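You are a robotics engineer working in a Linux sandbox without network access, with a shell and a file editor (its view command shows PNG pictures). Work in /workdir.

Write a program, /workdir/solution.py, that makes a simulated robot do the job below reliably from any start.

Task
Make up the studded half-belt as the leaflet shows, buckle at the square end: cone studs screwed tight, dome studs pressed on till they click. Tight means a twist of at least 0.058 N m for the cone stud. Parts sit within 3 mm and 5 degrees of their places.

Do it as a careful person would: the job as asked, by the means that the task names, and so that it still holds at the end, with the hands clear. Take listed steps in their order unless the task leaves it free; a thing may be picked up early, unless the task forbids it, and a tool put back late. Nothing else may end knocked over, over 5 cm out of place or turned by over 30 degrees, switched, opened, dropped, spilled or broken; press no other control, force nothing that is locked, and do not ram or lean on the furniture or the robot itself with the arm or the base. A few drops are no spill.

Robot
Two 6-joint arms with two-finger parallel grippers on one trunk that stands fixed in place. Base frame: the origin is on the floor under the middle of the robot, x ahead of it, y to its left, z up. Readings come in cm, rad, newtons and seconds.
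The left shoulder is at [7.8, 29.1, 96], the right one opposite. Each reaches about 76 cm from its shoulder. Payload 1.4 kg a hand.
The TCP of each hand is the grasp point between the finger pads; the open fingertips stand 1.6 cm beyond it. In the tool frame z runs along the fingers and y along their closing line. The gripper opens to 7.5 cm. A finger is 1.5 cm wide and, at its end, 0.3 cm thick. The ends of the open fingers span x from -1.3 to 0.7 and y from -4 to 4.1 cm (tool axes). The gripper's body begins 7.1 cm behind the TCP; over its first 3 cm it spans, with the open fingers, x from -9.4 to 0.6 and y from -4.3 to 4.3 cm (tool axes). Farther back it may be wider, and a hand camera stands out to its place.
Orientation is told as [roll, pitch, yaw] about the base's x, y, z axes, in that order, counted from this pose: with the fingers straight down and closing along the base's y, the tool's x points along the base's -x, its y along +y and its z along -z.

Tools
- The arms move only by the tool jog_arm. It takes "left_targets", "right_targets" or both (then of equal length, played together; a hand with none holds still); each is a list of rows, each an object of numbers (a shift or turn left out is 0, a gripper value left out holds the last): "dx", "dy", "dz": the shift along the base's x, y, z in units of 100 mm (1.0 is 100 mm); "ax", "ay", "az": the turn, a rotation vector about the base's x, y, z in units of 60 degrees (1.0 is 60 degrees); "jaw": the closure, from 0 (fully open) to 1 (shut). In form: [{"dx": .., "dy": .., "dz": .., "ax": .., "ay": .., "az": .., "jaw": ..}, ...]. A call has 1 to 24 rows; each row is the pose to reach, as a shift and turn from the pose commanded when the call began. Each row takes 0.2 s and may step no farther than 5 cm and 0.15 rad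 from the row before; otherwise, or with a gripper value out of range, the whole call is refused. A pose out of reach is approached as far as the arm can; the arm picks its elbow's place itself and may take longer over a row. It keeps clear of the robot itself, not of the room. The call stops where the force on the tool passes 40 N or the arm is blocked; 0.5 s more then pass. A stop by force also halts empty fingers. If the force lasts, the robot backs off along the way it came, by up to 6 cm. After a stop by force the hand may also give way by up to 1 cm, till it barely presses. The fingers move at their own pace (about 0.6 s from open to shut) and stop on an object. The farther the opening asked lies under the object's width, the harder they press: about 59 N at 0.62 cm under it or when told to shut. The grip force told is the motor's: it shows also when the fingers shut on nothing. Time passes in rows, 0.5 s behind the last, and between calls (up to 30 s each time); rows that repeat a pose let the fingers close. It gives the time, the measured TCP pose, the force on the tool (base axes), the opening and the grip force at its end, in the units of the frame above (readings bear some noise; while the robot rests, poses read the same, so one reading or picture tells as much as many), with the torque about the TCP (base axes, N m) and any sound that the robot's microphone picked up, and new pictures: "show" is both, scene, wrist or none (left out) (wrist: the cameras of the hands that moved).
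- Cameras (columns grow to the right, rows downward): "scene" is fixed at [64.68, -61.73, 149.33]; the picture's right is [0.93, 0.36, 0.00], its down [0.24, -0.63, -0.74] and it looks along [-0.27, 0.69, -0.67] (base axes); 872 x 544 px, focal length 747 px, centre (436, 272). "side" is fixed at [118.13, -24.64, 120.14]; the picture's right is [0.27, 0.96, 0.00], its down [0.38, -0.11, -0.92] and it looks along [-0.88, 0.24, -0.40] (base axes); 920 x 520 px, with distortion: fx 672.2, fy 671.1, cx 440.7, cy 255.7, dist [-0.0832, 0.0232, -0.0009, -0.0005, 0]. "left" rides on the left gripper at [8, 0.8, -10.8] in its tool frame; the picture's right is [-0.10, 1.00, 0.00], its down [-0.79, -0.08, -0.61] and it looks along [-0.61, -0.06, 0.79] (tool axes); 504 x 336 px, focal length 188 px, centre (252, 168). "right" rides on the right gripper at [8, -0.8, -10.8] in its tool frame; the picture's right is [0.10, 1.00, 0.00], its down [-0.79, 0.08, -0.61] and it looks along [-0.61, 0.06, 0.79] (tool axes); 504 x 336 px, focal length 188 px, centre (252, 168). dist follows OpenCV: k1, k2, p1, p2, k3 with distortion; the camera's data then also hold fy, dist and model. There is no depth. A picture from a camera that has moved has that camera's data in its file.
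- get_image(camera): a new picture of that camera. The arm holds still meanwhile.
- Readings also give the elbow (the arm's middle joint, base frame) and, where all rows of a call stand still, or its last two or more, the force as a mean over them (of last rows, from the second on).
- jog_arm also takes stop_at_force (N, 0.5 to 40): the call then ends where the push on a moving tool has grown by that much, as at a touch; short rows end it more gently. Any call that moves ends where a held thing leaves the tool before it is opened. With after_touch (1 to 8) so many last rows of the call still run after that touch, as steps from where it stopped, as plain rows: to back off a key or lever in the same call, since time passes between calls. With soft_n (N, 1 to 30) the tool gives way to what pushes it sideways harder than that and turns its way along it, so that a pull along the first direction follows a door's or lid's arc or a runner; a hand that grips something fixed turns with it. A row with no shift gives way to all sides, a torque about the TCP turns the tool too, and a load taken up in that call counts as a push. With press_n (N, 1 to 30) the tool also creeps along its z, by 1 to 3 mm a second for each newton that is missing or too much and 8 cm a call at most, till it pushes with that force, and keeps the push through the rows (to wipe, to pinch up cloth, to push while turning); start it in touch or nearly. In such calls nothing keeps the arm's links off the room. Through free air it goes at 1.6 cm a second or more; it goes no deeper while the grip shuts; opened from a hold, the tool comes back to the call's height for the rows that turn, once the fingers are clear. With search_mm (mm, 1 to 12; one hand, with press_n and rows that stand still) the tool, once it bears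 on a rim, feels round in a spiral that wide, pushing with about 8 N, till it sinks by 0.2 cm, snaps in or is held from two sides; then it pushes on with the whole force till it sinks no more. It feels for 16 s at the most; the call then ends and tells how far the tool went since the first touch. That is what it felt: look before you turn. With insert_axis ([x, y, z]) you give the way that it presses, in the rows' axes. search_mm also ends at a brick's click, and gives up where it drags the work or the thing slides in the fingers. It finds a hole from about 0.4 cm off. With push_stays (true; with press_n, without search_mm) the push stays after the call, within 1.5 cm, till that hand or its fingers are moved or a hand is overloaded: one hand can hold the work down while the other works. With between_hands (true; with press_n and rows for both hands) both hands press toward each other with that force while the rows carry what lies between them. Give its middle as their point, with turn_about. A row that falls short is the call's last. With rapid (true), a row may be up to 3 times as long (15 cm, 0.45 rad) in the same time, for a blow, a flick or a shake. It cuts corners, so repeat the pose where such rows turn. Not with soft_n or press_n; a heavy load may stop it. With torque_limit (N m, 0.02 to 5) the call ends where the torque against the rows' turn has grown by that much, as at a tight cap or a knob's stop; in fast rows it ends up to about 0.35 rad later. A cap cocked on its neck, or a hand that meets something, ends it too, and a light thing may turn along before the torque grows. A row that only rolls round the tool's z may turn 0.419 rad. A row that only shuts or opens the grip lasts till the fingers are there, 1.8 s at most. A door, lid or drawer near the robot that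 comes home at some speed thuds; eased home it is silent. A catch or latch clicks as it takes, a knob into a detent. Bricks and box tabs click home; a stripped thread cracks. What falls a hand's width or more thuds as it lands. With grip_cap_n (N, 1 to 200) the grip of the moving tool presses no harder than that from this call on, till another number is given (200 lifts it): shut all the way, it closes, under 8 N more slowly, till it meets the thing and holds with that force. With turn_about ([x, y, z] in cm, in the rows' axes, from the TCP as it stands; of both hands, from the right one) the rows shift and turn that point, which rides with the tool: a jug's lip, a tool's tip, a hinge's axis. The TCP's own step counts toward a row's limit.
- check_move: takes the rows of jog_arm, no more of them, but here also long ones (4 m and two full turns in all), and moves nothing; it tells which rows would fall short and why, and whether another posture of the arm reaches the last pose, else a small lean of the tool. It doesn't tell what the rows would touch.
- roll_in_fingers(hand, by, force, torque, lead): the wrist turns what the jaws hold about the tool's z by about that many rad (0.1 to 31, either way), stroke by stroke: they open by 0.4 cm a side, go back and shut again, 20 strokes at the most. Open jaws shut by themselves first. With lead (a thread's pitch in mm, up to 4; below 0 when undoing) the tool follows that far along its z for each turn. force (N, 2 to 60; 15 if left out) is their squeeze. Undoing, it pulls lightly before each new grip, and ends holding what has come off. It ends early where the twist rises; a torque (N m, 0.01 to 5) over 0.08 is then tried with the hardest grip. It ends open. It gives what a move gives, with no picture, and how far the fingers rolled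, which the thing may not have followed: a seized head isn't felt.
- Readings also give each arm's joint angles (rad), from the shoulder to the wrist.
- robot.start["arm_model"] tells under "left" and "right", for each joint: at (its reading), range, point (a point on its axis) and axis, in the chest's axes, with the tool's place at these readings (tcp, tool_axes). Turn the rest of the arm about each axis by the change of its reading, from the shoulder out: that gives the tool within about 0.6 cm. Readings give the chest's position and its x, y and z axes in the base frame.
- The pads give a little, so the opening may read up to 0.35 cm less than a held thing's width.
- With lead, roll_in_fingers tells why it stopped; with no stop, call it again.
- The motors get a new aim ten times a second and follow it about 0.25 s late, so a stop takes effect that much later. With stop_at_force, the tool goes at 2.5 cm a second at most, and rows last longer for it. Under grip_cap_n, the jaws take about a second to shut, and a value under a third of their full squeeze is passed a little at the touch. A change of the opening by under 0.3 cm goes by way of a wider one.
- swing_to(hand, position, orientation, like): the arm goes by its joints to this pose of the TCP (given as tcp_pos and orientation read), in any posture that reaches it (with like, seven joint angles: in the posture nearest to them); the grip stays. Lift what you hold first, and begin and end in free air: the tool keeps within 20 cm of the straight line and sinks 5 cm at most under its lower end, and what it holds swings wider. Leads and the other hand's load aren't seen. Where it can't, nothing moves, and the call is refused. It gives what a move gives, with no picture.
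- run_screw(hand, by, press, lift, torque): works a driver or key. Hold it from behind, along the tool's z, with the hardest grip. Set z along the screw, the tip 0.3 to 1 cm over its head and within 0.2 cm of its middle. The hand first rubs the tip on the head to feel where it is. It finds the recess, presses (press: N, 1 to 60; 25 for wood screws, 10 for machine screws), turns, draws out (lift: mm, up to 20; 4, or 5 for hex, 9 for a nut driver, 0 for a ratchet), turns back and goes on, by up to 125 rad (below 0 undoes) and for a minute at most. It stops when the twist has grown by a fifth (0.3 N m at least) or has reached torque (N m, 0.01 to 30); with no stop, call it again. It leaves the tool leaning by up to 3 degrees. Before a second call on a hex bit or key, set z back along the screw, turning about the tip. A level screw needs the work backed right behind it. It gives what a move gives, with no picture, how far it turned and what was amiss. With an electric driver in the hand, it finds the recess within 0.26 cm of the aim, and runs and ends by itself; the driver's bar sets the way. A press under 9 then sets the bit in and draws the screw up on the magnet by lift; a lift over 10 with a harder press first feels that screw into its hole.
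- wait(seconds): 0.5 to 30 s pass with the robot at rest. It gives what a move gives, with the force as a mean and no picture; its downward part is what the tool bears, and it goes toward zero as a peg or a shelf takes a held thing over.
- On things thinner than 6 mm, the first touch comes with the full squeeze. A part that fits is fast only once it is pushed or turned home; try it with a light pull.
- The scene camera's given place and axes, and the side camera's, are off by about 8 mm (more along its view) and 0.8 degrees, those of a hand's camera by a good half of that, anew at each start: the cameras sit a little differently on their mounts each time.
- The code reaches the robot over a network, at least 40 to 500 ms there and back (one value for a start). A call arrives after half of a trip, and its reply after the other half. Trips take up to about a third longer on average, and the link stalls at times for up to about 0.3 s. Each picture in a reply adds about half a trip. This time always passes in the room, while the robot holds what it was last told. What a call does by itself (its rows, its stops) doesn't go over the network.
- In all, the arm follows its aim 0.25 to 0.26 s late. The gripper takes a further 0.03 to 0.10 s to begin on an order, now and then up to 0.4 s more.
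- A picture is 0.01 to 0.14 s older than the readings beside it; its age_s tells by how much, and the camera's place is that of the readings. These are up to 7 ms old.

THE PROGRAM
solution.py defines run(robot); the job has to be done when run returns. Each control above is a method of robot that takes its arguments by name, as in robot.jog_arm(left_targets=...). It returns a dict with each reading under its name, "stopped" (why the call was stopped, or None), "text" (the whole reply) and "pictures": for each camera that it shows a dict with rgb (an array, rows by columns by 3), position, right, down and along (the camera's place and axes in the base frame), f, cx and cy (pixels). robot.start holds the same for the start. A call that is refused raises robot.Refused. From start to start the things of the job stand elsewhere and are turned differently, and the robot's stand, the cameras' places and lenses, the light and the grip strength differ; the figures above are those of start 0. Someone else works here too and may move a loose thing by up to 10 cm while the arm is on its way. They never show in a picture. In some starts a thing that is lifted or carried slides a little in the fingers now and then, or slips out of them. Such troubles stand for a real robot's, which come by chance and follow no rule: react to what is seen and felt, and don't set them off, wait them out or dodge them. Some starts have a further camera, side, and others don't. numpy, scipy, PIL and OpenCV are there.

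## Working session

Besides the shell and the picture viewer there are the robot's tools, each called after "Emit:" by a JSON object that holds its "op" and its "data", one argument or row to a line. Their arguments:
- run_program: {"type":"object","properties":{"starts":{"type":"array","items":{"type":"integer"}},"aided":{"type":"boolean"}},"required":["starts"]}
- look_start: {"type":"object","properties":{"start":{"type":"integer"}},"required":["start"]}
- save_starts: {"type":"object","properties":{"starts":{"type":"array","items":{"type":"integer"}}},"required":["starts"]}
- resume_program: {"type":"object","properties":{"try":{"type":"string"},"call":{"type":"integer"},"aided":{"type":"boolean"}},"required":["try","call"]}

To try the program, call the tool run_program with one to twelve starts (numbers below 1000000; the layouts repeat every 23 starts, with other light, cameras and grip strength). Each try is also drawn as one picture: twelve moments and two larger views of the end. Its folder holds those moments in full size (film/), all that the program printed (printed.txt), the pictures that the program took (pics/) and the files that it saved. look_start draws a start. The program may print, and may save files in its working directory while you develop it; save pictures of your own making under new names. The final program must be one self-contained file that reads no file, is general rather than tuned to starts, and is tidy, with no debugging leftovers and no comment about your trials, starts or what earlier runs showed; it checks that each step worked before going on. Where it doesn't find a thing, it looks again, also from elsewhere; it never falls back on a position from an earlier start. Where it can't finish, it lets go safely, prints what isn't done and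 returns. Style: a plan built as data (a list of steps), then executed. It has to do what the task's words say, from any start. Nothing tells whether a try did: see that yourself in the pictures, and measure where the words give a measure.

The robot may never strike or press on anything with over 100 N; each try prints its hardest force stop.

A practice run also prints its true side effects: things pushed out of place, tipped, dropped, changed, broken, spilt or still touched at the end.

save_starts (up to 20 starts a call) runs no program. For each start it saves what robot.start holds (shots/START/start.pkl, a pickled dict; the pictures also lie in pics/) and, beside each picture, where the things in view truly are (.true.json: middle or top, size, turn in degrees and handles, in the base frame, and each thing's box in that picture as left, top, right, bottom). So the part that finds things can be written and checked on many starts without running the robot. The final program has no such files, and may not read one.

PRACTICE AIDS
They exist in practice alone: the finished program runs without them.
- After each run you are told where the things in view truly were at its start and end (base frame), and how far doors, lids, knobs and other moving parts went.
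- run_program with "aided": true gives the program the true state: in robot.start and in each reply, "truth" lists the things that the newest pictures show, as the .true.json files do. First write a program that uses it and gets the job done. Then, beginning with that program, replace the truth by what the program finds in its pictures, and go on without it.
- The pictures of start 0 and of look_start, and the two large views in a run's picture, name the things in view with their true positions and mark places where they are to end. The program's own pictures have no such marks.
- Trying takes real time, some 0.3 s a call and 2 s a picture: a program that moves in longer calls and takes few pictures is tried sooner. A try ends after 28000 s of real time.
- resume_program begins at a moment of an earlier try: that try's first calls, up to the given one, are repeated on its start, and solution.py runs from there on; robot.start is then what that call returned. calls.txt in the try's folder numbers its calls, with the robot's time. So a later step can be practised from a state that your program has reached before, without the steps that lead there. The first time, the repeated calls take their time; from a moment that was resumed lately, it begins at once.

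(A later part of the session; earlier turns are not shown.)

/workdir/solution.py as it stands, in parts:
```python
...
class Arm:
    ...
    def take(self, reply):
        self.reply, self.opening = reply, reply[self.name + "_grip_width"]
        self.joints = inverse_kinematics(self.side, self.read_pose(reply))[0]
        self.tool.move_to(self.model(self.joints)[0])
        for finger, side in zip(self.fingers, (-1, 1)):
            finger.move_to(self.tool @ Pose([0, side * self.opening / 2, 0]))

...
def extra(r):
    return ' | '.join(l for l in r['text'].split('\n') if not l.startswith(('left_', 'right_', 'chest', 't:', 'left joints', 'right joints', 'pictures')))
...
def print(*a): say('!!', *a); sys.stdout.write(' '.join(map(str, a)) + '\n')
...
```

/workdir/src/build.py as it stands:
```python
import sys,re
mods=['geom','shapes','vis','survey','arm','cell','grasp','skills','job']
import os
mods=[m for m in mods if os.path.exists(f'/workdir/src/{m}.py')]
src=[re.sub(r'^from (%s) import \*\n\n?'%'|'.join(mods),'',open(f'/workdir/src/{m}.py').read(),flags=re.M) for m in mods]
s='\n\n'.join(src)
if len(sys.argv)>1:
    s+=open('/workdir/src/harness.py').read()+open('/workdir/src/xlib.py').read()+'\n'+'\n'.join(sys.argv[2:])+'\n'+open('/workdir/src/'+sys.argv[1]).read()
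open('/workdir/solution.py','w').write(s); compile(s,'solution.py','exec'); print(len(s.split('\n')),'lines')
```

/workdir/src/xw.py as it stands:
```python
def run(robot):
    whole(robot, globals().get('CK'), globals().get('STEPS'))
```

Emit:
{"op": "run_program", "data": {
  "starts": [0,18],
  "aided": true
}}

```text
start 0: the program crashed; ended at 13 s after 4 calls; force stops 0; side effects: none; picture: runs/018_start0/film.png
truly, at the start (base frame, cm): buckle tab middle [27.2, 14.7, 75.5], turned -55.0 degrees; ring tab middle [54.1, -11.8, 75.5], turned 133.0 degrees; filler strip middle [65.1, 10.1, 75.5], turned -54.0 degrees; face strap middle [48.0, 25.5, 75.4], turned -46.0 degrees; rosette washer middle [41.2, 5.9, 75.3], turned -41.0 degrees; rosette washer middle [45.5, 2.2, 75.3], turned -41.0 degrees; cone stud middle [34.4, 2.9, 75.0], turned 23.0 degrees; cone stud middle [30.2, 2.1, 75.0], turned -144.0 degrees; cone stud middle [47.4, -5.5, 75.0], turned -79.0 degrees; cone stud middle [39.3, -6.1, 75.0], turned 105.0 degrees; dome stud middle [34.6, 8.2, 74.6], turned 74.0 degrees; dome stud middle [36.3, -2.3, 74.6], turned 8.0 degrees; dome stud middle [40.7, -1.0, 74.6], turned -172.0 degrees; strap rest middle [27.3, 14.5, 74.6], turned -55.0 degrees; washer rest middle [43.3, 4.1, 74.6], turned -41.0 degrees; backing strap middle [49.1, 9.6, 75.6], turned -45.0 degrees
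truly, at the end (base frame, cm): buckle tab middle [27.2, 14.7, 75.5], turned -55.0 degrees; ring tab middle [54.1, -11.8, 75.5], turned 133.0 degrees; filler strip middle [65.1, 10.1, 75.5], turned -54.0 degrees; face strap middle [48.0, 25.5, 75.4], turned -46.0 degrees; rosette washer middle [41.2, 5.9, 75.3], turned -41.0 degrees; rosette washer middle [45.5, 2.2, 75.3], turned -41.0 degrees; cone stud middle [34.4, 2.9, 75.0], turned 23.0 degrees; cone stud middle [30.2, 2.1, 75.0], turned -144.0 degrees; cone stud middle [47.4, -5.5, 75.0], turned -79.0 degrees; cone stud middle [39.3, -6.1, 75.0], turned 105.0 degrees; dome stud middle [34.6, 8.2, 74.6], turned 74.0 degrees; dome stud middle [36.3, -2.3, 74.6], turned 8.0 degrees; dome stud middle [40.7, -1.0, 74.6], turned -172.0 degrees; strap rest middle [54.0, -11.8, 74.6], turned -47.0 degrees; washer rest middle [43.3, 4.1, 74.6], turned -41.0 degrees; brown box lid flap middle [18.2, 37.6, 74.1], turned to 0.0 degrees (shut 90.0, open 0.0)
truly, parts that move: brown box lid flap turns from 90 (shut) to 0 (open) degrees: 0 at the start, 0 to 0 on the way, 0 at the end; brown box left lid wing turns from 90 (shut) to 0 (open) degrees: 0 at the start, 0 to 0 on the way, 0 at the end; brown box lid turns from 90 (shut) to 0 (open) degrees: 0 at the start, 0 to 0 on the way, 0 at the end
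7, in run
    persist(bench, lambda: prepare(bench))
    ~~~~~~~^^^^^^^^^^^^^^^^^^^^^^^^^^^^^^^
  File "solution.py", line 1468, in persist
    return action()
  File "solution.py", line 1477, in <lambda>
    persist(bench, lambda: prepare(bench))
                           ~~~~~~~^^^^^^^
  File "solution.py", line 1445, in prepare
    bench.calibrate(arm)
    ~~~~~~~~~~~~~~~^^^^^
  File "solution.py", line 972, in calibrate
    arm.travel(Pose(spot, tool_axes(heading + swing * DEG, pitch * DEG, roll * DEG)), opening, 13, show="wrist")
    ~~~~~~~~~~^^^^^^^^^^^^^^^^^^^^^^^^^^^^^^^^^^^^^^^^^^^^^^^^^^^^^^^^^^^^^^^^^^^^^^^^^^^^^^^^^^^^^^^^^^^^^^^^^^
  File "solution.py", line 890, in travel
    return self.jog(path[:1] + path + path[-1:] + ends[1:], opening, **options)
           ~~~~~~~~^^^^^^^^^^^^^^^^^^^^^^^^^^^^^^^^^^^^^^^^^^^^^^^^^^^^^^^^^^^^
  File "solution.py", line 800, in jog
    reply = self.robot.jog_arm(**{self.name + "_targets": rows}, **options,
                               show=show if first + 25 >= len(steps) else "none")
  File "solution.py", line 1507, in f
    if e and name != 'get_image': say('   #%d' % s.n, e[:110])
                                  ~~~^^^^^^^^^^^^^^^^^^^^^^^^^
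  File "solution.py", line 1494, in say
    print(*[round(float(x), 2) if isinstance(x, (float, np.floating)) else x for x in a], file=_out, flush=True)
    ~~~~~^^^^^^^^^^^^^^^^^^^^^^^^^^^^^^^^^^^^^^^^^^^^^^^^^^^^^^^^^^^^^^^^^^^^^^^^^^^^^^^^^^^^^^^^^^^^^^^^^^^^^^^
TypeError: print() got an unexpected keyword argument 'file'

During handling of the above exception, another exception occurred:

Traceback (most recent call last):
  File "solution.py", line 1598, in run
    whole(robot, globals().get('CK'), globals().get('STEPS'))
    ~~~~~^^^^^^^^^^^^^^^^^^^^^^^^^^^^^^^^^^^^^^^^^^^^^^^^^^^^
  File "solution.py", line 1592, in whole
    except Exception: say(traceback.format_exc())
                      ~~~^^^^^^^^^^^^^^^^^^^^^^^^
  File "solution.py", line 1494, in say
    print(*[round(float(x), 2) if isinstance(x, (float, np.floating)) else x for x in a], file=_out, flush=True)
    ~~~~~^^^^^^^^^^^^^^^^^^^^^^^^^^^^^^^^^^^^^^^^^^^^^^^^^^^^^^^^^^^^^^^^^^^^^^^^^^^^^^^^^^^^^^^^^^^^^^^^^^^^^^^
TypeError: print() got an unexpected keyword argument 'file'

start 18: the program crashed; ended at 15 s after 4 calls; force stops 0; side effects: none; picture: runs/018_start18/film.png
truly, at the start (base frame, cm): buckle tab middle [35.4, -0.2, 75.5], turned -71.0 degrees; ring tab middle [60.6, -24.1, 75.5], turned 135.0 degrees; filler strip middle [76.0, -6.9, 75.5], turned -48.0 degrees; face strap middle [57.6, 9.8, 75.4], turned -50.0 degrees; rosette washer middle [48.8, -9.3, 75.3], turned -40.0 degrees; rosette washer middle [53.1, -12.9, 75.3], turned -40.0 degrees; cone stud middle [37.9, -10.9, 75.0], turned -75.0 degrees; cone stud middle [41.1, -15.4, 75.0], turned -105.0 degrees; cone stud middle [44.6, -19.7, 75.0], turned 95.0 degrees; cone stud middle [55.0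, -32.0, 75.0], turned -131.0 degrees; dome stud middle [42.2, -9.8, 74.6], turned -85.0 degrees; dome stud middle [46.2, -16.3, 74.6], turned -54.0 degrees; dome stud middle [50.4, -18.0, 74.6], turned -15.0 degrees; strap rest middle [35.4, -0.4, 74.6], turned -71.0 degrees; brown box lid flap middle [25.3, 23.5, 74.1], turned to 0.0 degrees (shut 90.0, open 0.0); brown box right lid wing middle [12.3, 21.9, 74.1], turned to 0.0 degrees (shut 90.0, open 0.0)
truly, at the end (base frame, cm): buckle tab middle [35.4, -0.2, 75.5], turned -71.0 degrees; ring tab middle [60.6, -24.1, 75.5], turned 135.0 degrees; filler strip middle [76.0, -6.9, 75.5], turned -48.0 degrees; face strap middle [57.6, 9.8, 75.4], turned -50.0 degrees; rosette washer middle [48.8, -9.3, 75.3], turned -40.0 degrees; rosette washer middle [53.1, -12.9, 75.3], turned -40.0 degrees; cone stud middle [37.9, -10.9, 75.0], turned -75.0 degrees; cone stud middle [41.1, -15.4, 75.0], turned -105.0 degrees; cone stud middle [44.6, -19.7, 75.0], turned 95.0 degrees; cone stud middle [55.0, -32.0, 75.0], turned -131.0 degrees; dome stud middle [42.2, -9.8, 74.6], turned -85.0 degrees; dome stud middle [46.2, -16.3, 74.6], turned -54.0 degrees; dome stud middle [50.4, -18.0, 74.6], turned -15.0 degrees; washer rest middle [50.9, -11.1, 74.6], turned -40.0 degrees; backing strap middle [56.2, -4.6, 75.6], turned -45.0 degrees; brown box left lid wing middle [26.9, 36.5, 74.1], turned to 0.0 degrees (shut 90.0, open 0.0)
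truly, parts that move: brown box lid flap turns from 90 (shut) to 0 (open) degrees: 0 at the start, 0 to 0 on the way, 0 at the end; brown box right lid wing turns from 90 (shut) to 0 (open) degrees: 0 at the start, 0 to 0 on the way, 0 at the end; brown box left lid wing turns from 90 (shut) to 0 (open) degrees: 0 at the start, 0 to 0 on the way, 0 at the end; brown box left back ear turns from 90 (shut) to 0 (open) degrees: 0 at the start, 0 to 0 on the way, 0 at the end; brown box lid turns from 90 (shut) to 0 (open) degrees: 0 at the start, 0 to 0 on the way, 0 at the end
7, in run
    persist(bench, lambda: prepare(bench))
    ~~~~~~~^^^^^^^^^^^^^^^^^^^^^^^^^^^^^^^
  File "solution.py", line 1468, in persist
    return action()
  File "solution.py", line 1477, in <lambda>
    persist(bench, lambda: prepare(bench))
                           ~~~~~~~^^^^^^^
  File "solution.py", line 1445, in prepare
    bench.calibrate(arm)
    ~~~~~~~~~~~~~~~^^^^^
  File "solution.py", line 972, in calibrate
    arm.travel(Pose(spot, tool_axes(heading + swing * DEG, pitch * DEG, roll * DEG)), opening, 13, show="wrist")
    ~~~~~~~~~~^^^^^^^^^^^^^^^^^^^^^^^^^^^^^^^^^^^^^^^^^^^^^^^^^^^^^^^^^^^^^^^^^^^^^^^^^^^^^^^^^^^^^^^^^^^^^^^^^^
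  File "solution.py", line 890, in travel
    return self.jog(path[:1] + path + path[-1:] + ends[1:], opening, **options)
           ~~~~~~~~^^^^^^^^^^^^^^^^^^^^^^^^^^^^^^^^^^^^^^^^^^^^^^^^^^^^^^^^^^^^
  File "solution.py", line 800, in jog
    reply = self.robot.jog_arm(**{self.name + "_targets": rows}, **options,
                               show=show if first + 25 >= len(steps) else "none")
  File "solution.py", line 1507, in f
    if e and name != 'get_image': say('   #%d' % s.n, e[:110])
                                  ~~~^^^^^^^^^^^^^^^^^^^^^^^^^
  File "solution.py", line 1494, in say
    print(*[round(float(x), 2) if isinstance(x, (float, np.floating)) else x for x in a], file=_out, flush=True)
    ~~~~~^^^^^^^^^^^^^^^^^^^^^^^^^^^^^^^^^^^^^^^^^^^^^^^^^^^^^^^^^^^^^^^^^^^^^^^^^^^^^^^^^^^^^^^^^^^^^^^^^^^^^^^
TypeError: print() got an unexpected keyword argument 'file'

During handling of the above exception, another exception occurred:

Traceback (most recent call last):
  File "solution.py", line 1598, in run
    whole(robot, globals().get('CK'), globals().get('STEPS'))
    ~~~~~^^^^^^^^^^^^^^^^^^^^^^^^^^^^^^^^^^^^^^^^^^^^^^^^^^^^
  File "solution.py", line 1592, in whole
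    except Exception: say(traceback.format_exc())
                      ~~~^^^^^^^^^^^^^^^^^^^^^^^^
  File "solution.py", line 1494, in say
    print(*[round(float(x), 2) if isinstance(x, (float, np.floating)) else x for x in a], file=_out, flush=True)
    ~~~~~^^^^^^^^^^^^^^^^^^^^^^^^^^^^^^^^^^^^^^^^^^^^^^^^^^^^^^^^^^^^^^^^^^^^^^^^^^^^^^^^^^^^^^^^^^^^^^^^^^^^^^^
TypeError: print() got an unexpected keyword argument 'file'
```

```bash
cd /workdir/src && sed -i 's/^    print(\*\[round/    __import__("builtins").print(*[round/' harness.py && cat > ../last.sh <<'E'
cd /workdir; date; n=$(ls runs | tail -1 | cut -d_ -f1); for d in runs/${n}_start${2:-*}; do echo $d; cat $d/out.txt | cut -c1-${1:-170}; done
E
python build.py xw.py
```

```text
1599 lines
```

Emit:
{"op": "run_program", "data": {
  "starts": [0,18],
  "aided": true
}}

```text
start 0: the program ran to its end; ended at 255 s after 175 calls; force stops 1, the hardest at 40 N; side effects: none; picture: runs/019_start0/film.png
truly, at the start (base frame, cm): buckle tab middle [27.2, 14.7, 75.5], turned -55.0 degrees; ring tab middle [54.1, -11.8, 75.5], turned 133.0 degrees; filler strip middle [65.1, 10.1, 75.5], turned -54.0 degrees; face strap middle [48.0, 25.5, 75.4], turned -46.0 degrees; rosette washer middle [41.2, 5.9, 75.3], turned -41.0 degrees; rosette washer middle [45.5, 2.2, 75.3], turned -41.0 degrees; cone stud middle [34.4, 2.9, 75.0], turned 23.0 degrees; cone stud middle [30.2, 2.1, 75.0], turned -144.0 degrees; cone stud middle [47.4, -5.5, 75.0], turned -79.0 degrees; cone stud middle [39.3, -6.1, 75.0], turned 105.0 degrees; dome stud middle [34.6, 8.2, 74.6], turned 74.0 degrees; dome stud middle [36.3, -2.3, 74.6], turned 8.0 degrees; dome stud middle [40.7, -1.0, 74.6],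 turned -172.0 degrees; strap rest middle [27.3, 14.5, 74.6], turned -55.0 degrees; washer rest middle [43.3, 4.1, 74.6], turned -41.0 degrees; backing strap middle [49.1, 9.6, 75.6], turned -45.0 degrees
truly, at the end (base frame, cm): buckle tab middle [41.7, 17.0, 75.1], turned -45.0 degrees; ring tab middle [56.9, 1.8, 75.1], turned 135.0 degrees; filler strip middle [49.5, 9.2, 75.1], turned -45.0 degrees; face strap middle [54.5, 24.3, 74.8], turned -24.0 degrees; rosette washer middle [41.2, 5.9, 75.3], turned -41.0 degrees; rosette washer middle [45.5, 2.2, 75.3], turned -41.0 degrees; cone stud middle [34.4, 2.9, 75.0], turned 23.0 degrees; cone stud middle [30.2, 2.1, 75.0], turned -144.0 degrees; cone stud middle [47.4, -5.5, 75.0], turned -79.0 degrees; cone stud middle [39.3, -6.1, 75.0], turned 105.0 degrees; dome stud middle [34.6, 8.2, 74.6], turned 74.0 degrees; dome stud middle [36.3, -2.3, 74.6], turned 8.0 degrees; dome stud middle [40.7, -1.0, 74.6], turned -172.0 degrees; brown box lid flap middle [18.2, 37.6, 74.1], turned to 0.0 degrees (shut 90.0, open 0.0); brown box left lid wing middle [19.8, 50.6, 74.1], turned to 0.0 degrees (shut 90.0, open 0.0); brown box lid middle [12.3, 43.5, 74.1], turned to 0.0 degrees (shut 90.0, open 0.0)
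truly, parts that move: brown box lid flap turns from 90 (shut) to 0 (open) degrees: 0 at the start, 0 to 0 on the way, 0 at the end; brown box left lid wing turns from 90 (shut) to 0 (open) degrees: 0 at the start, 0 to 0 on the way, 0 at the end; brown box lid turns from 90 (shut) to 0 (open) degrees: 0 at the start, 0 to 0 on the way, 0 at the end
Trouble: the backing strap is not where it should be
Trouble: stopped in row 8 (left hand): the arm was blocked (hand on something outside); the commanded pose is now the measured one
Trouble: the backing strap is not where it should be
Trouble: the backing strap is not where it should be
Trouble: stopped in row 1 (left hand): the force on the tool passed its limit at 40 N (the readings are from after the stop); the commanded pose is now the measured one
Not done: face strap, rosette washer, rosette washer, cone stud, cone stud, cone stud, cone stud, dome stud, dome stud, dome stud

start 18: the program ran to its end; ended at 373 s after 225 calls; force stops 0; side effects: belt ring on the floor; picture: runs/019_start18/film.png
truly, at the start (base frame, cm): buckle tab middle [35.4, -0.2, 75.5], turned -71.0 degrees; ring tab middle [60.6, -24.1, 75.5], turned 135.0 degrees; filler strip middle [76.0, -6.9, 75.5], turned -48.0 degrees; face strap middle [57.6, 9.8, 75.4], turned -50.0 degrees; rosette washer middle [48.8, -9.3, 75.3], turned -40.0 degrees; rosette washer middle [53.1, -12.9, 75.3], turned -40.0 degrees; cone stud middle [37.9, -10.9, 75.0], turned -75.0 degrees; cone stud middle [41.1, -15.4, 75.0], turned -105.0 degrees; cone stud middle [44.6, -19.7, 75.0], turned 95.0 degrees; cone stud middle [55.0, -32.0, 75.0], turned -131.0 degrees; dome stud middle [42.2, -9.8, 74.6], turned -85.0 degrees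; dome stud middle [46.2, -16.3, 74.6], turned -54.0 degrees; dome stud middle [50.4, -18.0, 74.6], turned -15.0 degrees; strap rest middle [35.4, -0.4, 74.6], turned -71.0 degrees; brown box lid flap middle [25.3, 23.5, 74.1], turned to 0.0 degrees (shut 90.0, open 0.0); brown box right lid wing middle [12.3, 21.9, 74.1], turned to 0.0 degrees (shut 90.0, open 0.0)
truly, at the end (base frame, cm): buckle tab middle [48.6, 2.9, 75.1], turned -45.0 degrees; ring tab middle [54.9, -47.0, 0.3], turned -131.0 degrees; filler strip middle [56.4, -4.9, 75.1], turned -45.0 degrees; face strap middle [57.6, 9.8, 75.4], turned -50.0 degrees; rosette washer middle [48.8, -9.3, 75.3], turned -40.0 degrees; rosette washer middle [53.1, -12.9, 75.3], turned -40.0 degrees; cone stud middle [37.9, -10.9, 75.0], turned -75.0 degrees; cone stud middle [41.1, -15.4, 75.0], turned -105.0 degrees; cone stud middle [44.6, -19.7, 75.0], turned 95.0 degrees; cone stud middle [55.0, -32.0, 75.0], turned -131.0 degrees; dome stud middle [42.2, -9.8, 74.6], turned -85.0 degrees; dome stud middle [46.2, -16.3, 74.6], turned -54.0 degrees; dome stud middle [50.4, -18.0, 74.6], turned -15.0 degrees; brown box left lid wing middle [26.9, 36.5, 74.1], turned to 0.0 degrees (shut 90.0, open 0.0); brown box left back ear middle [21.1, 43.6, 74.1], turned to 0.0 degrees (shut 90.0, open 0.0); brown box lid middle [19.4, 29.4, 74.1], turned to 0.0 degrees (shut 90.0, open 0.0)
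truly, parts that move: brown box lid flap turns from 90 (shut) to 0 (open) degrees: 0 at the start, 0 to 0 on the way, 0 at the end; brown box right lid wing turns from 90 (shut) to 0 (open) degrees: 0 at the start, 0 to 0 on the way, 0 at the end; brown box left lid wing turns from 90 (shut) to 0 (open) degrees: 0 at the start, 0 to 0 on the way, 0 at the end; brown box left back ear turns from 90 (shut) to 0 (open) degrees: 0 at the start, 0 to 0 on the way, 0 at the end; brown box lid turns from 90 (shut) to 0 (open) degrees: 0 at the start, 0 to 0 on the way, 0 at the end
Trouble: the ring tab could not be lined up
Trouble: no hand can take the ring tab to its place
Trouble: no hand can take the ring tab to its place
Trouble: no hand can take the ring tab to its place
Trouble: no hand can take the ring tab to its place
Not done: ring tab, face strap, rosette washer, rosette washer, cone stud, cone stud, cone stud, cone stud, dome stud, dome stud, dome stud
```

```bash
cd /workdir; for d in runs/019*; do echo $d; wc $d/out.txt; grep -E '^(==|!!|end|  take)' $d/out.txt | cut -c1-200; done
```

```text
runs/019_start0
 118 1343 7010 runs/019_start0/out.txt
== buckle tab -9.1 #11 t=39.2 real=30
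  take Grip left cost 0.0 pitch 10 roll 0 at [-1.2  0.   0.6] from [-17.7  -12.2    1.17] to [-9.1  -0.    1.93] spare 7.3 9.4
== filler strip 0.0 #36 t=68.3 real=56
  take Grip left cost 2.2 pitch 46 roll 0 at [0.  0.  0.6] from [10.39 11.66  1.17] to [-0.01  0.    1.93] spare 2.5 10.6
== ring tab 9.1 #65 t=101.4 real=83
  take Grip left cost 1.7 pitch 42 roll 0 at [-0.7  0.   0.6] from [ 16.84 -11.61   1.17] to [9.11 0.02 1.93] spare 3.1 8.1
== face strap 0.0 #107 t=144.0 real=119
  take Grip left cost 0.1 pitch 10 roll 0 at [0.   0.   0.35] from [-12.53  10.45   1.17] to [0.1  0.01 2.53] spare 8.4 4.2
!! Trouble: the backing strap is not where it should be
!! Trouble: stopped in row 8 (left hand): the arm was blocked (hand on something outside); the commanded pose is now the measured one
== face strap 0.0 #132 t=None real=157
  take Grip left cost 3.8 pitch 34 roll 0 at [0.   0.   0.35] from [ 2.74 18.62 -0.  ] to [ 0.04 -0.01  2.53] spare 2.8 13.1
!! Trouble: the backing strap is not where it should be
== face strap 0.0 #153 t=None real=185
  take Grip left cost 2.9 pitch 10 roll 0 at [0.   0.   0.35] from [-21.99  13.86   0.  ] to [ 0.05 -0.01  2.53] spare 10.0 4.1
!! Trouble: the backing strap is not where it should be
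!! Trouble: stopped in row 1 (left hand): the force on the tool passed its limit at 40 N (the readings are from after the stop); the commanded pose is now the measured one
!! Not done: face strap, rosette washer, rosette washer, cone stud, cone stud, cone stud, cone stud, dome stud, dome stud, dome stud
end real=216
runs/019_start18
  72 1138 6094 runs/019_start18/out.txt
== buckle tab -9.1 #12 t=41.8 real=34
  take Grip left cost 0.0 pitch 10 roll 0 at [-1.2  0.   0.6] from [-16.58 -12.46   1.17] to [-9.1  -0.05  1.93] spare 9.6 2.8
== filler strip 0.0 #63 t=108.1 real=87
  take Scoop right cost 11.3 pitch 30 roll 54 at [ 0.   -1.19  0.89] from [15.07 12.4   1.17] to [-28.   0.   0.] spare 1.8 6.3
  take Grip left cost 3.2 pitch 34 roll 0 at [0.  0.  0.6] from [-28.81   1.06   0.  ] to [ 0.01 -0.04  1.93] spare 5.5 2.9
== ring tab 9.1 #142 t=244.9 real=202
  take Grip right cost 4.4 pitch 34 roll 11 at [-0.7  0.   0.6] from [ 15.03 -10.71   1.17] to [ 8.97 -0.01  1.93] spare 9.3 2.2
!! Trouble: the ring tab could not be lined up
== ring tab 9.1 #214 t=None real=281
!! Trouble: no hand can take the ring tab to its place
== ring tab 9.1 #217 t=None real=291
!! Trouble: no hand can take the ring tab to its place
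== ring tab 9.1 #220 t=None real=298
!! Trouble: no hand can take the ring tab to its place
== ring tab 9.1 #223 t=None real=305
!! Trouble: no hand can take the ring tab to its place
!! Not done: ring tab, face strap, rosette washer, rosette washer, cone stud, cone stud, cone stud, cone stud, dome stud, dome stud, dome stud
end real=311
```

```bash
cd /workdir; grep -v 'pictures:' runs/019_start0/out.txt | cut -c1-190
```

```text
   #4 right hand out of reach, approached as far as the arm can: row 22 (row 22: joint 4 at its end (1 is at the sho
  look#7 r [-1.72 -0.8  -1.98] 6.3 
  look#7 r [ 0.19 -0.34 -0.27] 0.6 
  look#7 r [ 0.03 -0.07  0.03] 0.3 
  look#11 l [-0.29 -1.46 -1.93] 2.7 
  look#11 l [ 0.02 -0.15 -0.08] 0.4 
  look#11 l [-0.06 -0.08 -0.06] 0.4 
== buckle tab -9.1 #11 t=39.2 real=30
  take Grip left cost 0.0 pitch 10 roll 0 at [-1.2  0.   0.6] from [-17.7  -12.2    1.17] to [-9.1  -0.    1.93] spare 7.3 9.4
  look#12 l [ 0.04 -0.04  0.18] 0.3 
  look#16 l [-0.   -0.04 -0.04] 0.1 
   got #18 F[ 1.  -0.2 -3.2] T[-0.02 -0.04  0.01] w3.55 g23.1
  look#19 l [-0.15  0.13  0.05] 0.1 held [-0.15  0.   -0.01] [-0.15 -0.26 -0.29] m=0.78 [true-est [-0.03 -0.01  0.05] foot 4.2 tilt 1 yaw -45.0]
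  look#23 l [ 0.01 -0.   -0.02] 0.1 held [-0.01 -0.    0.01] [ 0.1  -0.04 -0.02] m=0.76 [true-est [-0.12 -0.02  0.05] foot 3.0 tilt 0 yaw -45.0]
  look#33 l [ 0.03 -0.05  0.02] 0.2 held [ 0.18  0.   -0.06] [-0.09 -1.69 -0.19] m=0.80 [true-est [0.13 0.   0.11] foot 1.1 tilt 0 yaw -45.0]
    sunk 1.6 ahead 0.13 [-0.19 -0.01  0.31] [-0.19  0.    0.43] #33 F[ 2.1 -0.7  3.2] T[ 0.    0.08 -0.02] w3.55 g22.6
  look#36 l [ 0.   -0.01  0.01] 0.1 
    seat buckle tab 0.7 [-0.   -0.01 -0.  ] 0.02 strap [-0.01  0.    0.  ] 0.04
== filler strip 0.0 #36 t=68.3 real=56
  take Grip left cost 2.2 pitch 46 roll 0 at [0.  0.  0.6] from [10.39 11.66  1.17] to [-0.01  0.    1.93] spare 2.5 10.6
  look#37 l [-0.08  0.11  0.01] 0.6 
  look#45 l [-0.09  0.12 -0.08] 0.2  cone stud:0.2
   got #47 F[ 1.4 -0.8 -2.4] T[ 0.02 -0.08 -0.02] w3.55 g22.7
  look#48 l [-0.04  0.11  0.06] 0.4 held [-0.08 -0.01 -0.02] [-0.28 -0.28 -0.09] m=0.96 [true-est [-0.04 -0.04  0.01] foot 3.9 tilt 0 yaw -45.0]
  look#56 l [ 0.02  0.01 -0.01] 0.1 held [ 0. -0. -0.] [ 0.08 -0.03  0.04] m=0.96 [true-est [-0.01 -0.02 -0.  ] foot 2.6 tilt 0 yaw -45.0]
  look#62 l [ 0.02 -0.04  0.02] 0.1 held [-0.03 -0.    0.04] [ 0.04 -0.07  0.08] m=0.92 [true-est [-0.04  0.03  0.07] foot 1.3 tilt 0 yaw -45.0] cone stud:0.3
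    sunk 1.03 ahead -0.14 [ 0.1  -0.03  0.44] [ 0.1  -0.06  0.46] #62 F[-3.3  1.3  3.6] T[0.04 0.03 0.04] w3.55 g22.9
  look#65 l [ 0.   -0.05  0.01] 0.1 
    seat filler strip 0.93 [ 0.01  0.01 -0.03] 0.39 strap [ 0.01 -0.01 -0.  ] 0.13
== ring tab 9.1 #65 t=101.4 real=83
  take Grip left cost 1.7 pitch 42 roll 0 at [-0.7  0.   0.6] from [ 16.84 -11.61   1.17] to [9.11 0.02 1.93] spare 3.1 8.1
  look#66 l [ 0.01 -0.14 -0.15] 0.4 
  look#75 l [ 0.01  0.08 -0.06] 0.3 
  look#77 l [ 0.02  0.06 -0.01] 0.1 
   got #79 F[ 0.6 -0.1 -2.1] T[-0.04 -0.02 -0.04] w3.48 g23.1
  look#80 l [-0.07  0.14  0.02] 0.4 held [ 0.06 -0.01  0.04] [-0.21  0.07 -0.1 ] m=0.89 [true-est [0.19 0.02 0.02] foot 4.3 tilt 0 yaw 136.0]
  look#86 l [ 0.08 -0.08  0.07] 0.2 held [-0.04  0.    0.02] [-0.15 -0.43  0.04] m=0.92 [true-est [ 0.15 -0.04  0.02] foot 3.1 tilt 0 yaw 135.0]
  look#93 l [-0.   -0.01 -0.01] 0.2 held [0. 0. 0.] [-0.    0.04  0.02] m=0.92 [true-est [ 0.12 -0.05  0.01] foot 3.0 tilt 0 yaw 135.0]
  look#105 l [-0.03  0.02  0.04] 0.1 held [-0.04  0.01  0.  ] [ 0.22 -0.44 -0.33] m=0.86 [true-est [ 0.08 -0.02 -0.07] foot 0.8 tilt 0 yaw 135.0]
    sunk 1.93 ahead 0.16 [ 0.11 -0.01  0.1 ] [ 0.11 -0.    0.05] #105 F[-4.2  1.6  2.1] T[ 0.04 -0.08  0.01] w3.48 g23.0
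  look#107 l [ 0.    0.03 -0.02] 0.1 
    seat ring tab 0.83 [-0.01  0.    0.02] 0.2 strap [ 0.1   0.01 -0.  ] -0.09
== face strap 0.0 #107 t=144.0 real=119
  take Grip left cost 0.1 pitch 10 roll 0 at [0.   0.   0.35] from [-12.53  10.45   1.17] to [0.1  0.01 2.53] spare 8.4 4.2
  look#108 l [ 0.01 -0.04 -0.01] 0.3 
  look#112 l [ 0.03 -0.08 -0.03] 0.1 
   got #114 F[ 3.5 -1.  -1.7] T[ 0.01 -0.09  0.02] w3.96 g21.6
  look#115 l [ 0.06 -0.1   0.02] 0.2 held [-0.18 -0.   -0.1 ] [ 0.07 -0.26 -0.07] m=0.89 [true-est [ 0.06 -0.03 -0.04] foot 4.4 tilt 1 yaw -45.0]
!! Trouble: the backing strap is not where it should be
   #121 stops so far: 1 | stopped in row 8 (left hand): the arm was blocked (hand on something outside); the commanded
!! Trouble: stopped in row 8 (left hand): the arm was blocked (hand on something outside); the commanded pose is now the measured one
   #122 stops so far: 1
   #123 stops so far: 1
   #124 stops so far: 1
   #125 stops so far: 1
   #126 stops so far: 1
   #127 stops so far: 1
   #128 stops so far: 1
   #129 stops so far: 1
   #130 stops so far: 1
   #131 stops so far: 1
== face strap 0.0 #132 t=None real=157
  take Grip left cost 3.8 pitch 34 roll 0 at [0.   0.   0.35] from [ 2.74 18.62 -0.  ] to [ 0.04 -0.01  2.53] spare 2.8 13.1
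   #133 stops so far: 1
  look#133 l [ 0.01 -0.03 -0.03] 0.1 
   #134 stops so far: 1
   #135 stops so far: 1
   #136 stops so far: 1
   #137 stops so far: 1
  look#138 l [-0.01 -0.04  0.05] 0.2 
   #139 stops so far: 1
   #140 stops so far: 1
   got #140 F[-1.7  0.2 -3.7] T[-0.07 -0.08  0.02] w3.92 g23.0
   #141 stops so far: 1
  look#141 l [-0.02  0.07 -0.03] 0.2 held [-0.07 -0.01  0.05] [ 0.06  0.11 -0.1 ] m=0.89 [true-est [ 0.05  0.06 -0.01] foot 3.8 tilt 1 yaw -45.0]
!! Trouble: the backing strap is not where it should be
   #142 stops so far: 1
   #143 stops so far: 1
   #144 stops so far: 1
   #145 stops so far: 1
   #146 stops so far: 1
   #147 stops so far: 1
   #148 stops so far: 1
   #149 stops so far: 1
   #150 stops so far: 1
   #151 stops so far: 1
   #152 stops so far: 1
== face strap 0.0 #153 t=None real=185
  take Grip left cost 2.9 pitch 10 roll 0 at [0.   0.   0.35] from [-21.99  13.86   0.  ] to [ 0.05 -0.01  2.53] spare 10.0 4.1
   #154 stops so far: 1
  look#154 l [ 0.04 -0.12  0.04] 0.3 
   #155 stops so far: 1
   #156 stops so far: 1
   #157 stops so far: 1
  look#158 l [ 0.03 -0.03 -0.  ] 0.2 
   #159 stops so far: 1
   #160 stops so far: 1
   got #160 F[ 1.1 -0.3 -1.7] T[ 0.   -0.01 -0.02] w3.96 g21.7
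   #161 stops so far: 1
  look#161 l [ 0.05 -0.11 -0.03] 0.2 held [-0.01 -0.01  0.01] [-0.1   0.03 -0.04] m=0.90 [true-est [ 0.06 -0.01  0.01] foot 4.2 tilt 0 yaw -45.0]
!! Trouble: the backing strap is not where it should be
   #162 stops so far: 1
   #163 stops so far: 1
   #164 stops so far: 1
   #165 stops so far: 1
   #166 stops so far: 2, the hardest at 40 N | stopped in row 1 (left hand): the force on the tool passed its limit at
!! Trouble: stopped in row 1 (left hand): the force on the tool passed its limit at 40 N (the readings are from after the stop); the commanded pose is now the measured one
   #167 stops so far: 2, the hardest at 40 N
   #168 stops so far: 2, the hardest at 40 N
   #169 stops so far: 2, the hardest at 40 N
   #170 stops so far: 2, the hardest at 40 N
   #171 stops so far: 2, the hardest at 40 N
   #172 stops so far: 2, the hardest at 40 N
   #173 stops so far: 2, the hardest at 40 N
   #174 stops so far: 2, the hardest at 40 N
   #175 stops so far: 2, the hardest at 40 N
!! Not done: face strap, rosette washer, rosette washer, cone stud, cone stud, cone stud, cone stud, dome stud, dome stud, dome stud
end real=216
```

```bash
cd /workdir; cut -c1-190 runs/019_start18/out.txt
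```

```text
   #4 right hand out of reach, approached as far as the arm can: row 18 (row 18: joint 4 at its end (1 is at the sho
   #5 right hand out of reach, approached as far as the arm can: row 7 (row 7: joint 4 at its end (1 is at the shoul
  look#6 r [ 0.65 -0.68  0.14] 1.7 
  look#6 r [ 0.23 -0.03 -0.01] 0.3 
  look#6 r [-0.07  0.04  0.01] 0.2 
   #8 left hand out of reach, approached as far as the arm can: row 16 (row 16: joint 4 at its end (1 is at the shou
   #10 left hand out of reach, approached as far as the arm can: row 11 (row 11: joint 4 at its end (1 is at the shou
  look#12 l [ 0.03 -0.42 -0.32] 5.4 
  look#12 l [0.14 0.52 0.13] 0.7 
  look#12 l [-0.15  0.06  0.02] 0.5 
== buckle tab -9.1 #12 t=41.8 real=34
  take Grip left cost 0.0 pitch 10 roll 0 at [-1.2  0.   0.6] from [-16.58 -12.46   1.17] to [-9.1  -0.05  1.93] spare 9.6 2.8
  look#13 l [0.03 0.12 0.13] 0.9 
  look#20 l [-0.08  0.17 -0.04] 0.2 
  look#22 l [ 0.    0.04 -0.01] 0.1 
   got #24 F[ 0.4  0.3 -2.6] T[-0.01 -0.07  0.02] w3.55 g21.9
  look#25 l [-0.08 -0.    0.04] 0.2 held [-0.02 -0.01  0.01] [-0.11  0.08  0.19] m=0.72 [true-est [-0.24 -0.02 -0.04] foot 4.6 tilt 0 yaw -45.0]
  look#35 l [-0.19  0.01 -0.12] 0.3 held [ 0.01 -0.01 -0.01] [ 0.17 -0.    0.02] m=0.74 [true-est [-0.13 -0.04  0.05] foot 3.0 tilt 0 yaw -45.0]
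  look#44 l [ 0.02 -0.04  0.08] 0.0 held [0. 0. 0.] [-0.03  0.02 -0.02] m=0.73 [true-est [-0.21 -0.02  0.04] foot 3.2 tilt 0 yaw -45.0]
  look#50 l [-0.02 -0.02 -0.02] 0.1 held [ 0. -0. -0.] [0.02 0.01 0.01] m=0.70 [true-est [-0.13 -0.05 -0.03] foot 3.0 tilt 0 yaw -45.0]
  look#60 l [-0.02 -0.06  0.11] 0.1 held [ 0.2  -0.   -0.06] [-0.07 -1.99 -0.14] m=0.61 [true-est [ 0.05 -0.01  0.04] foot 1.2 tilt 0 yaw -45.0]
    sunk 1.53 ahead 0.31 [-0.23 -0.06  0.37] [-0.23 -0.05  0.5 ] #60 F[-4.9  3.5  2.6] T[0.06 0.05 0.  ] w3.55 g21.6
  look#63 l [0.13 0.01 0.1 ] 0.2 
    seat buckle tab 0.7 [-0.01 -0.05  0.01] 0.18 strap [ 0.   -0.03 -0.  ] 0.06
== filler strip 0.0 #63 t=108.1 real=87
  take Scoop right cost 11.3 pitch 30 roll 54 at [ 0.   -1.19  0.89] from [15.07 12.4   1.17] to [-28.   0.   0.] spare 1.8 6.3
  look#66 r [-0.45  0.16 -0.18] 1.2 
  look#73 r [-0.01  0.06 -0.06] 0.2 
   got #78 F[ 6.4  1.9 -3.4] T[ 0.05 -0.06 -0.01] w0.54 g27.6
  look#80 r [ 0.13 -0.05  0.02] 0.3 held [ 0.01 -0.06  0.07] [-4.33  0.42  2.01] m=0.65 [true-est [-0.37  0.45 -0.33] foot 2.6 tilt 33 yaw -3.0]
  look#92 r [-0.21  0.06  0.04] 0.2 
  take Grip left cost 3.2 pitch 34 roll 0 at [0.  0.  0.6] from [-28.81   1.06   0.  ] to [ 0.01 -0.04  1.93] spare 5.5 2.9
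  look#94 l [-0.2  -0.26 -0.03] 0.5 
  look#100 l [-0.04  0.03  0.04] 0.1 
   got #102 F[ 2.  -1.9 -2.3] T[0.03 0.   0.03] w3.54 g20.6
  look#103 l [0.   0.13 0.06] 0.4 held [-0.02 -0.01  0.1 ] [-0.16 -0.2  -0.2 ] m=0.95 [true-est [-0.11  0.04 -0.02] foot 3.8 tilt 0 yaw -44.0] buckle tab:0.3
  look#107 l [-0.02 -0.01 -0.03] 0.0 held [ 0.01 -0.   -0.02] [0.09 0.06 0.01] m=0.91 [true-est [-0.08  0.03  0.05] foot 2.5 tilt 0 yaw -45.0] buckle tab:0.2
  look#112 l [0.   0.   0.02] 0.1 held [ 0.01  0.   -0.01] [-0.13 -0.3   0.08] m=0.92 [true-est [-0.11  0.    0.01] foot 2.5 tilt 0 yaw -45.0]
  look#115 l [-0.05 -0.18 -0.13] 0.2 held [-0. -0.  0.] [ 0.08  0.04 -0.03] m=0.92 [true-est [-0.08  0.03  0.07] foot 2.3 tilt 0 yaw -45.0]
    sunk -0.07 ahead 0.48 [-0.03  0.01  1.56] [-0.03 -0.02  1.55] #115 F[ 3.2 -2.3  0.4] T[ 0.06  0.02 -0.01] w3.54 g21.0
  look#127 l [0.04 0.06 0.14] 0.2 held [-0.01  0.    0.02] [-0.05 -0.2   0.02] m=0.93 [true-est [-0.09 -0.07  0.04] foot 2.9 tilt 0 yaw -45.0]
  look#131 l [ 0.01 -0.03  0.04] 0.1 held [ 0.    0.   -0.01] [-0.05 -0.03 -0.03] m=0.92 [true-est [-0.07 -0.04  0.03] foot 2.6 tilt 0 yaw -45.0] cone stud:0.3
  look#140 l [-0.06 -0.07 -0.  ] 0.1 held [ 0.03 -0.   -0.04] [-0.08  0.04  0.1 ] m=0.94 [true-est [-0.   -0.03 -0.03] foot 0.8 tilt 0 yaw -45.0]
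    sunk 1.43 ahead 0.25 [-0.07 -0.01  0.06] [-0.07 -0.02  0.05] #140 F[-0.5  0.4  2.5] T[0.02 0.05 0.  ] w3.54 g20.9
  look#142 l [ 0.02  0.02 -0.1 ] 0.1 
    seat filler strip 1.0 [-0.01 -0.01 -0.02] 0.42 strap [-0.13 -0.06 -0.  ] 0.32
== ring tab 9.1 #142 t=244.9 real=202
  take Grip right cost 4.4 pitch 34 roll 11 at [-0.7  0.   0.6] from [ 15.03 -10.71   1.17] to [ 8.97 -0.01  1.93] spare 9.3 2.2
  look#144 r [0.01 0.22 0.05] 0.4 
  look#149 r [ 0.15 -0.1  -0.09] 0.1 
  look#152 r [-0.02  0.01 -0.1 ] 0.3 
  look#156 r [0.09 0.04 0.11] 0.2 
   got #158 F[-0.9  0.1 -1.9] T[ 0.03 -0.05 -0.02] w3.54 g21.6
  look#159 r [-0.2   0.07  0.17] 0.1 held [ 0.12  0.01 -0.03] [-0.3   0.44 -0.25] m=0.93 [true-est [ 0.04  0.01 -0.  ] foot 4.6 tilt 1 yaw 135.0]
  look#164 r [ 0.04  0.01 -0.1 ] 0.1 held [-0.01  0.01  0.02] [-0.12 -0.06  0.1 ] m=0.85 [true-est [ 0.05 -0.05 -0.04] foot 2.9 tilt 0 yaw 135.0]
  look#171 r [ 0.1  -0.05 -0.04] 0.1 held [ 0.01 -0.   -0.01] [ 0.03  0.05 -0.05] m=0.91 [true-est [ 0.07 -0.08  0.02] foot 3.1 tilt 0 yaw 135.0]
  look#174 r [ 0.09 -0.03 -0.  ] 0.1 held [ 0. -0. -0.] [ 0.05 -0.   -0.03] m=0.92 [true-est [ 0.07 -0.08  0.03] foot 3.0 tilt 0 yaw 135.0]
  look#176 r [ 0.13 -0.09 -0.04] 0.2 held [-0.01  0.    0.01] [-0.09 -0.03  0.08] m=0.90 [true-est [ 0.02 -0.05  0.03] foot 3.0 tilt 0 yaw 135.0]
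  look#187 r [ 0.08 -0.05 -0.02] 0.2 held [ 0.03 -0.01 -0.05] [-0.01  0.15 -0.15] m=0.86 [true-est [ 0.07 -0.01 -0.07] foot 2.8 tilt 0 yaw 135.0]
  look#198 r [-0.01 -0.01 -0.06] 0.1 held [-0.02  0.01  0.04] [ 0.09 -0.09  0.06] m=0.87 [true-est [ 0.08  0.03 -0.06] foot 2.7 tilt 0 yaw 135.0]
!! Trouble: the ring tab could not be lined up
   #212 heard: thud
== ring tab 9.1 #214 t=None real=281
!! Trouble: no hand can take the ring tab to its place
== ring tab 9.1 #217 t=None real=291
!! Trouble: no hand can take the ring tab to its place
== ring tab 9.1 #220 t=None real=298
!! Trouble: no hand can take the ring tab to its place
== ring tab 9.1 #223 t=None real=305
!! Trouble: no hand can take the ring tab to its place
!! Not done: ring tab, face strap, rosette washer, rosette washer, cone stud, cone stud, cone stud, cone stud, dome stud, dome stud, dome stud
end real=311
```

View /workdir/runs/019_start0/film.png

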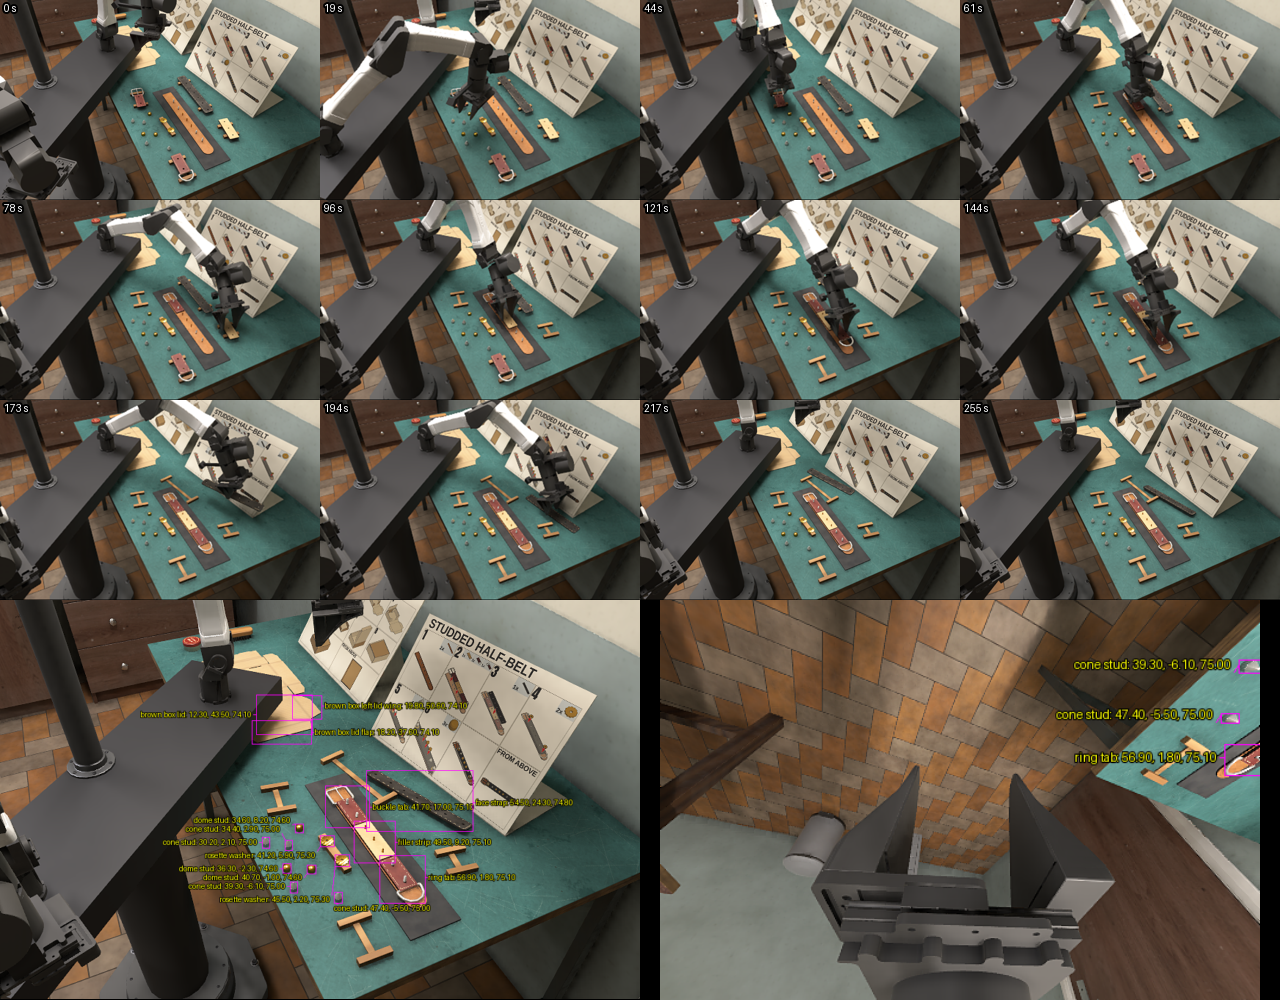

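```bash
cd /workdir; ls runs/019_start18/pics | grep scene; ls runs/019_start0/pics | grep scene; sed -n '116,123p;162,167p' runs/019_start0/calls.txt | cut -c1-200; cat src/mont.py src/off.py
```

```text
000_scene.json
000_scene.png
004_scene.json
004_scene.png
250_scene.json
250_scene.png
253_scene.json
253_scene.png
256_scene.json
256_scene.png
259_scene.json
259_scene.png
000_scene.json
000_scene.png
003_scene.json
003_scene.png
157_scene.json
157_scene.png
181_scene.json
181_scene.png
116 161.6 s jog_arm
117 162.5 s jog_arm
118 163.6 s jog_arm
119 164.6 s jog_arm
120 166.1 s jog_arm
121 168.6 s jog_arm
122 172.7 s jog_arm
123 173.6 s jog_arm
162 236.7 s jog_arm
163 237.5 s jog_arm
164 238.4 s jog_arm
165 239.2 s jog_arm
166 240.1 s jog_arm
167 242.1 s jog_arm
import sys,cv2,numpy as np
def mont(ims,cols,out,labels=None):
    h=max(i.shape[0] for i in ims);w=max(i.shape[1] for i in ims)
    rows=(len(ims)+cols-1)//cols
    M=np.zeros((rows*h,cols*w,3),np.uint8)
    for k,i in enumerate(ims):
        y,x=k//cols*h,k%cols*w
        M[y:y+i.shape[0],x:x+i.shape[1]]=i
        if labels: cv2.putText(M,str(labels[k]),(x+3,y+13),0,0.45,(0,255,255),1)
    cv2.imwrite(out,M)
if __name__=='__main__':
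    # mont.py cols scale x0,y0,x1,y1|- files
    cols=int(sys.argv[1]);sc=float(sys.argv[2]);crop=sys.argv[3]
    ims=[]
    for f in sys.argv[4:]:
        i=cv2.imread(f)
        if crop!='-':
            a=list(map(int,crop.split(',')));i=i[a[1]:a[3],a[0]:a[2]]
        ims.append(cv2.resize(i,None,fx=sc,fy=sc,interpolation=cv2.INTER_CUBIC if sc>1 else cv2.INTER_AREA))
    mont(ims,cols,'/workdir/tmp/m.png',[f.split('/')[-1][:-4] for f in sys.argv[4:]])
from grasp import *
from dbg import *
class R0: pass
def bench_of(i):
    r=R0(); r.start=pickle.load(open(f'/workdir/shots/{i}/start.pkl','rb'))
    b=Bench(r); W,things,cam=layout(i)
    b.things=things; b.mat,b.strap=things[:2]; b.scene=View(r.start['pictures']['scene'],cam)
    for a in b.arms: a.base=W; a.take(r.start)
    return b
def gdesc(grip):
    y,r,p=Rotation.from_matrix(grip.R@DOWN).as_euler('ZXY')/DEG
    return -p,r,grip.at([0,0,1.2])[0]
```

```bash
cd /workdir; cat > src/ld.py <<'E'
import runpy, pickle, sys, glob
import numpy as np
def load(run, n=None, src='/workdir/solution.py'):
    G = {'__name__': '<run_path>'}
    exec(compile(open(src).read(), src, 'exec'), G)
    G['say'] = lambda *a: print(*a)
    class R: start = {}; Refused = Exception
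    spy = G['Spy'](R, n or 0)
    b = G['restore'](f'/workdir/runs/{run}/ck/{n}.pkl', spy) if n else None
    log, looks = pickle.load(open(f'/workdir/runs/{run}/log.pkl', 'rb'))
    return G, b, log, looks
E
cat > tmp/a.py <<'E'
import sys; sys.path.insert(0,'/workdir/src')
from ld import *
G,b,log,looks=load('019_start18',142); globals().update({k:v for k,v in G.items() if k not in('print','__name__')})
a=b.arms[1]
for n,name,kw,r in log:
    if 197<n<215 and name=='jog_arm':
        a.take(r); print(n,list(kw)[0],len(list(kw.values())[0]),a.tool.p,r['right_tcp_pos'],r['right_wrist_force'],r['right_grip_width'],extra(r)[:50])
E
python tmp/a.py; python src/mont.py 2 0.9 - runs/019_start18/pics/004_scene.png runs/019_start18/pics/250_scene.png
```

```text
199 left_targets 1 [ 9.16 -0.42  4.53] [62.91, -11.63, 78.69] [5.0, 2.4, -1.0] 3.54 
200 right_targets 12 [ 26.02 -20.48   5.82] [60.75, -38.09, 79.98] [-3.7, 1.1, 2.1] 3.54 
201 right_targets 1 [ 25.91 -20.47   5.16] [60.69, -38.0, 79.32] [-6.6, -0.1, 1.9] 3.54 
202 right_targets 1 [ 25.97 -20.39   4.78] [60.79, -37.99, 78.94] [-0.1, -0.6, 0.9] 3.54 
203 right_targets 1 [ 25.97 -20.4    4.29] [60.79, -38.0, 78.45] [-6.3, -0.2, 0.0] 3.54 
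204 right_targets 1 [ 25.91 -20.45   3.79] [60.71, -37.99, 77.94] [-6.3, 0.4, 1.6] 3.54 
205 right_targets 1 [ 25.89 -20.4    3.34] [60.74, -37.95, 77.49] [0.8, 0.9, 1.6] 3.54 
206 right_targets 1 [ 25.96 -20.39   2.85] [60.8, -37.99, 77.0] [-0.2, -0.1, 1.5] 3.54 
207 right_targets 1 [ 25.95 -20.4    2.33] [60.79, -37.99, 76.48] [2.6, 0.2, -1.1] 3.54 
208 right_targets 1 [ 25.98 -20.53   2.09] [60.72, -38.11, 76.24] [2.1, 1.5, 4.5] 3.54 
209 right_targets 1 [ 25.97 -20.52   2.06] [60.72, -38.09, 76.21] [-2.5, 0.6, 5.9] 3.54 
210 right_targets 1 [ 25.96 -20.5    2.05] [60.73, -38.07, 76.2] [1.0, 1.7, 7.4] 3.54 
211 right_targets 1 [ 25.96 -20.51   2.03] [60.72, -38.08, 76.17] [-6.9, 0.3, 7.3] 3.54 
212 right_targets 1 [ 26.04 -20.45   2.2 ] [60.81, -38.09, 76.35] [-0.8, 1.1, 0.8] 4.73 heard: thud
213 right_targets 14 [  3.02 -46.06  25.26] [26.16, -40.03, 99.19] [3.9, -1.0, 2.0] 4.73 
```

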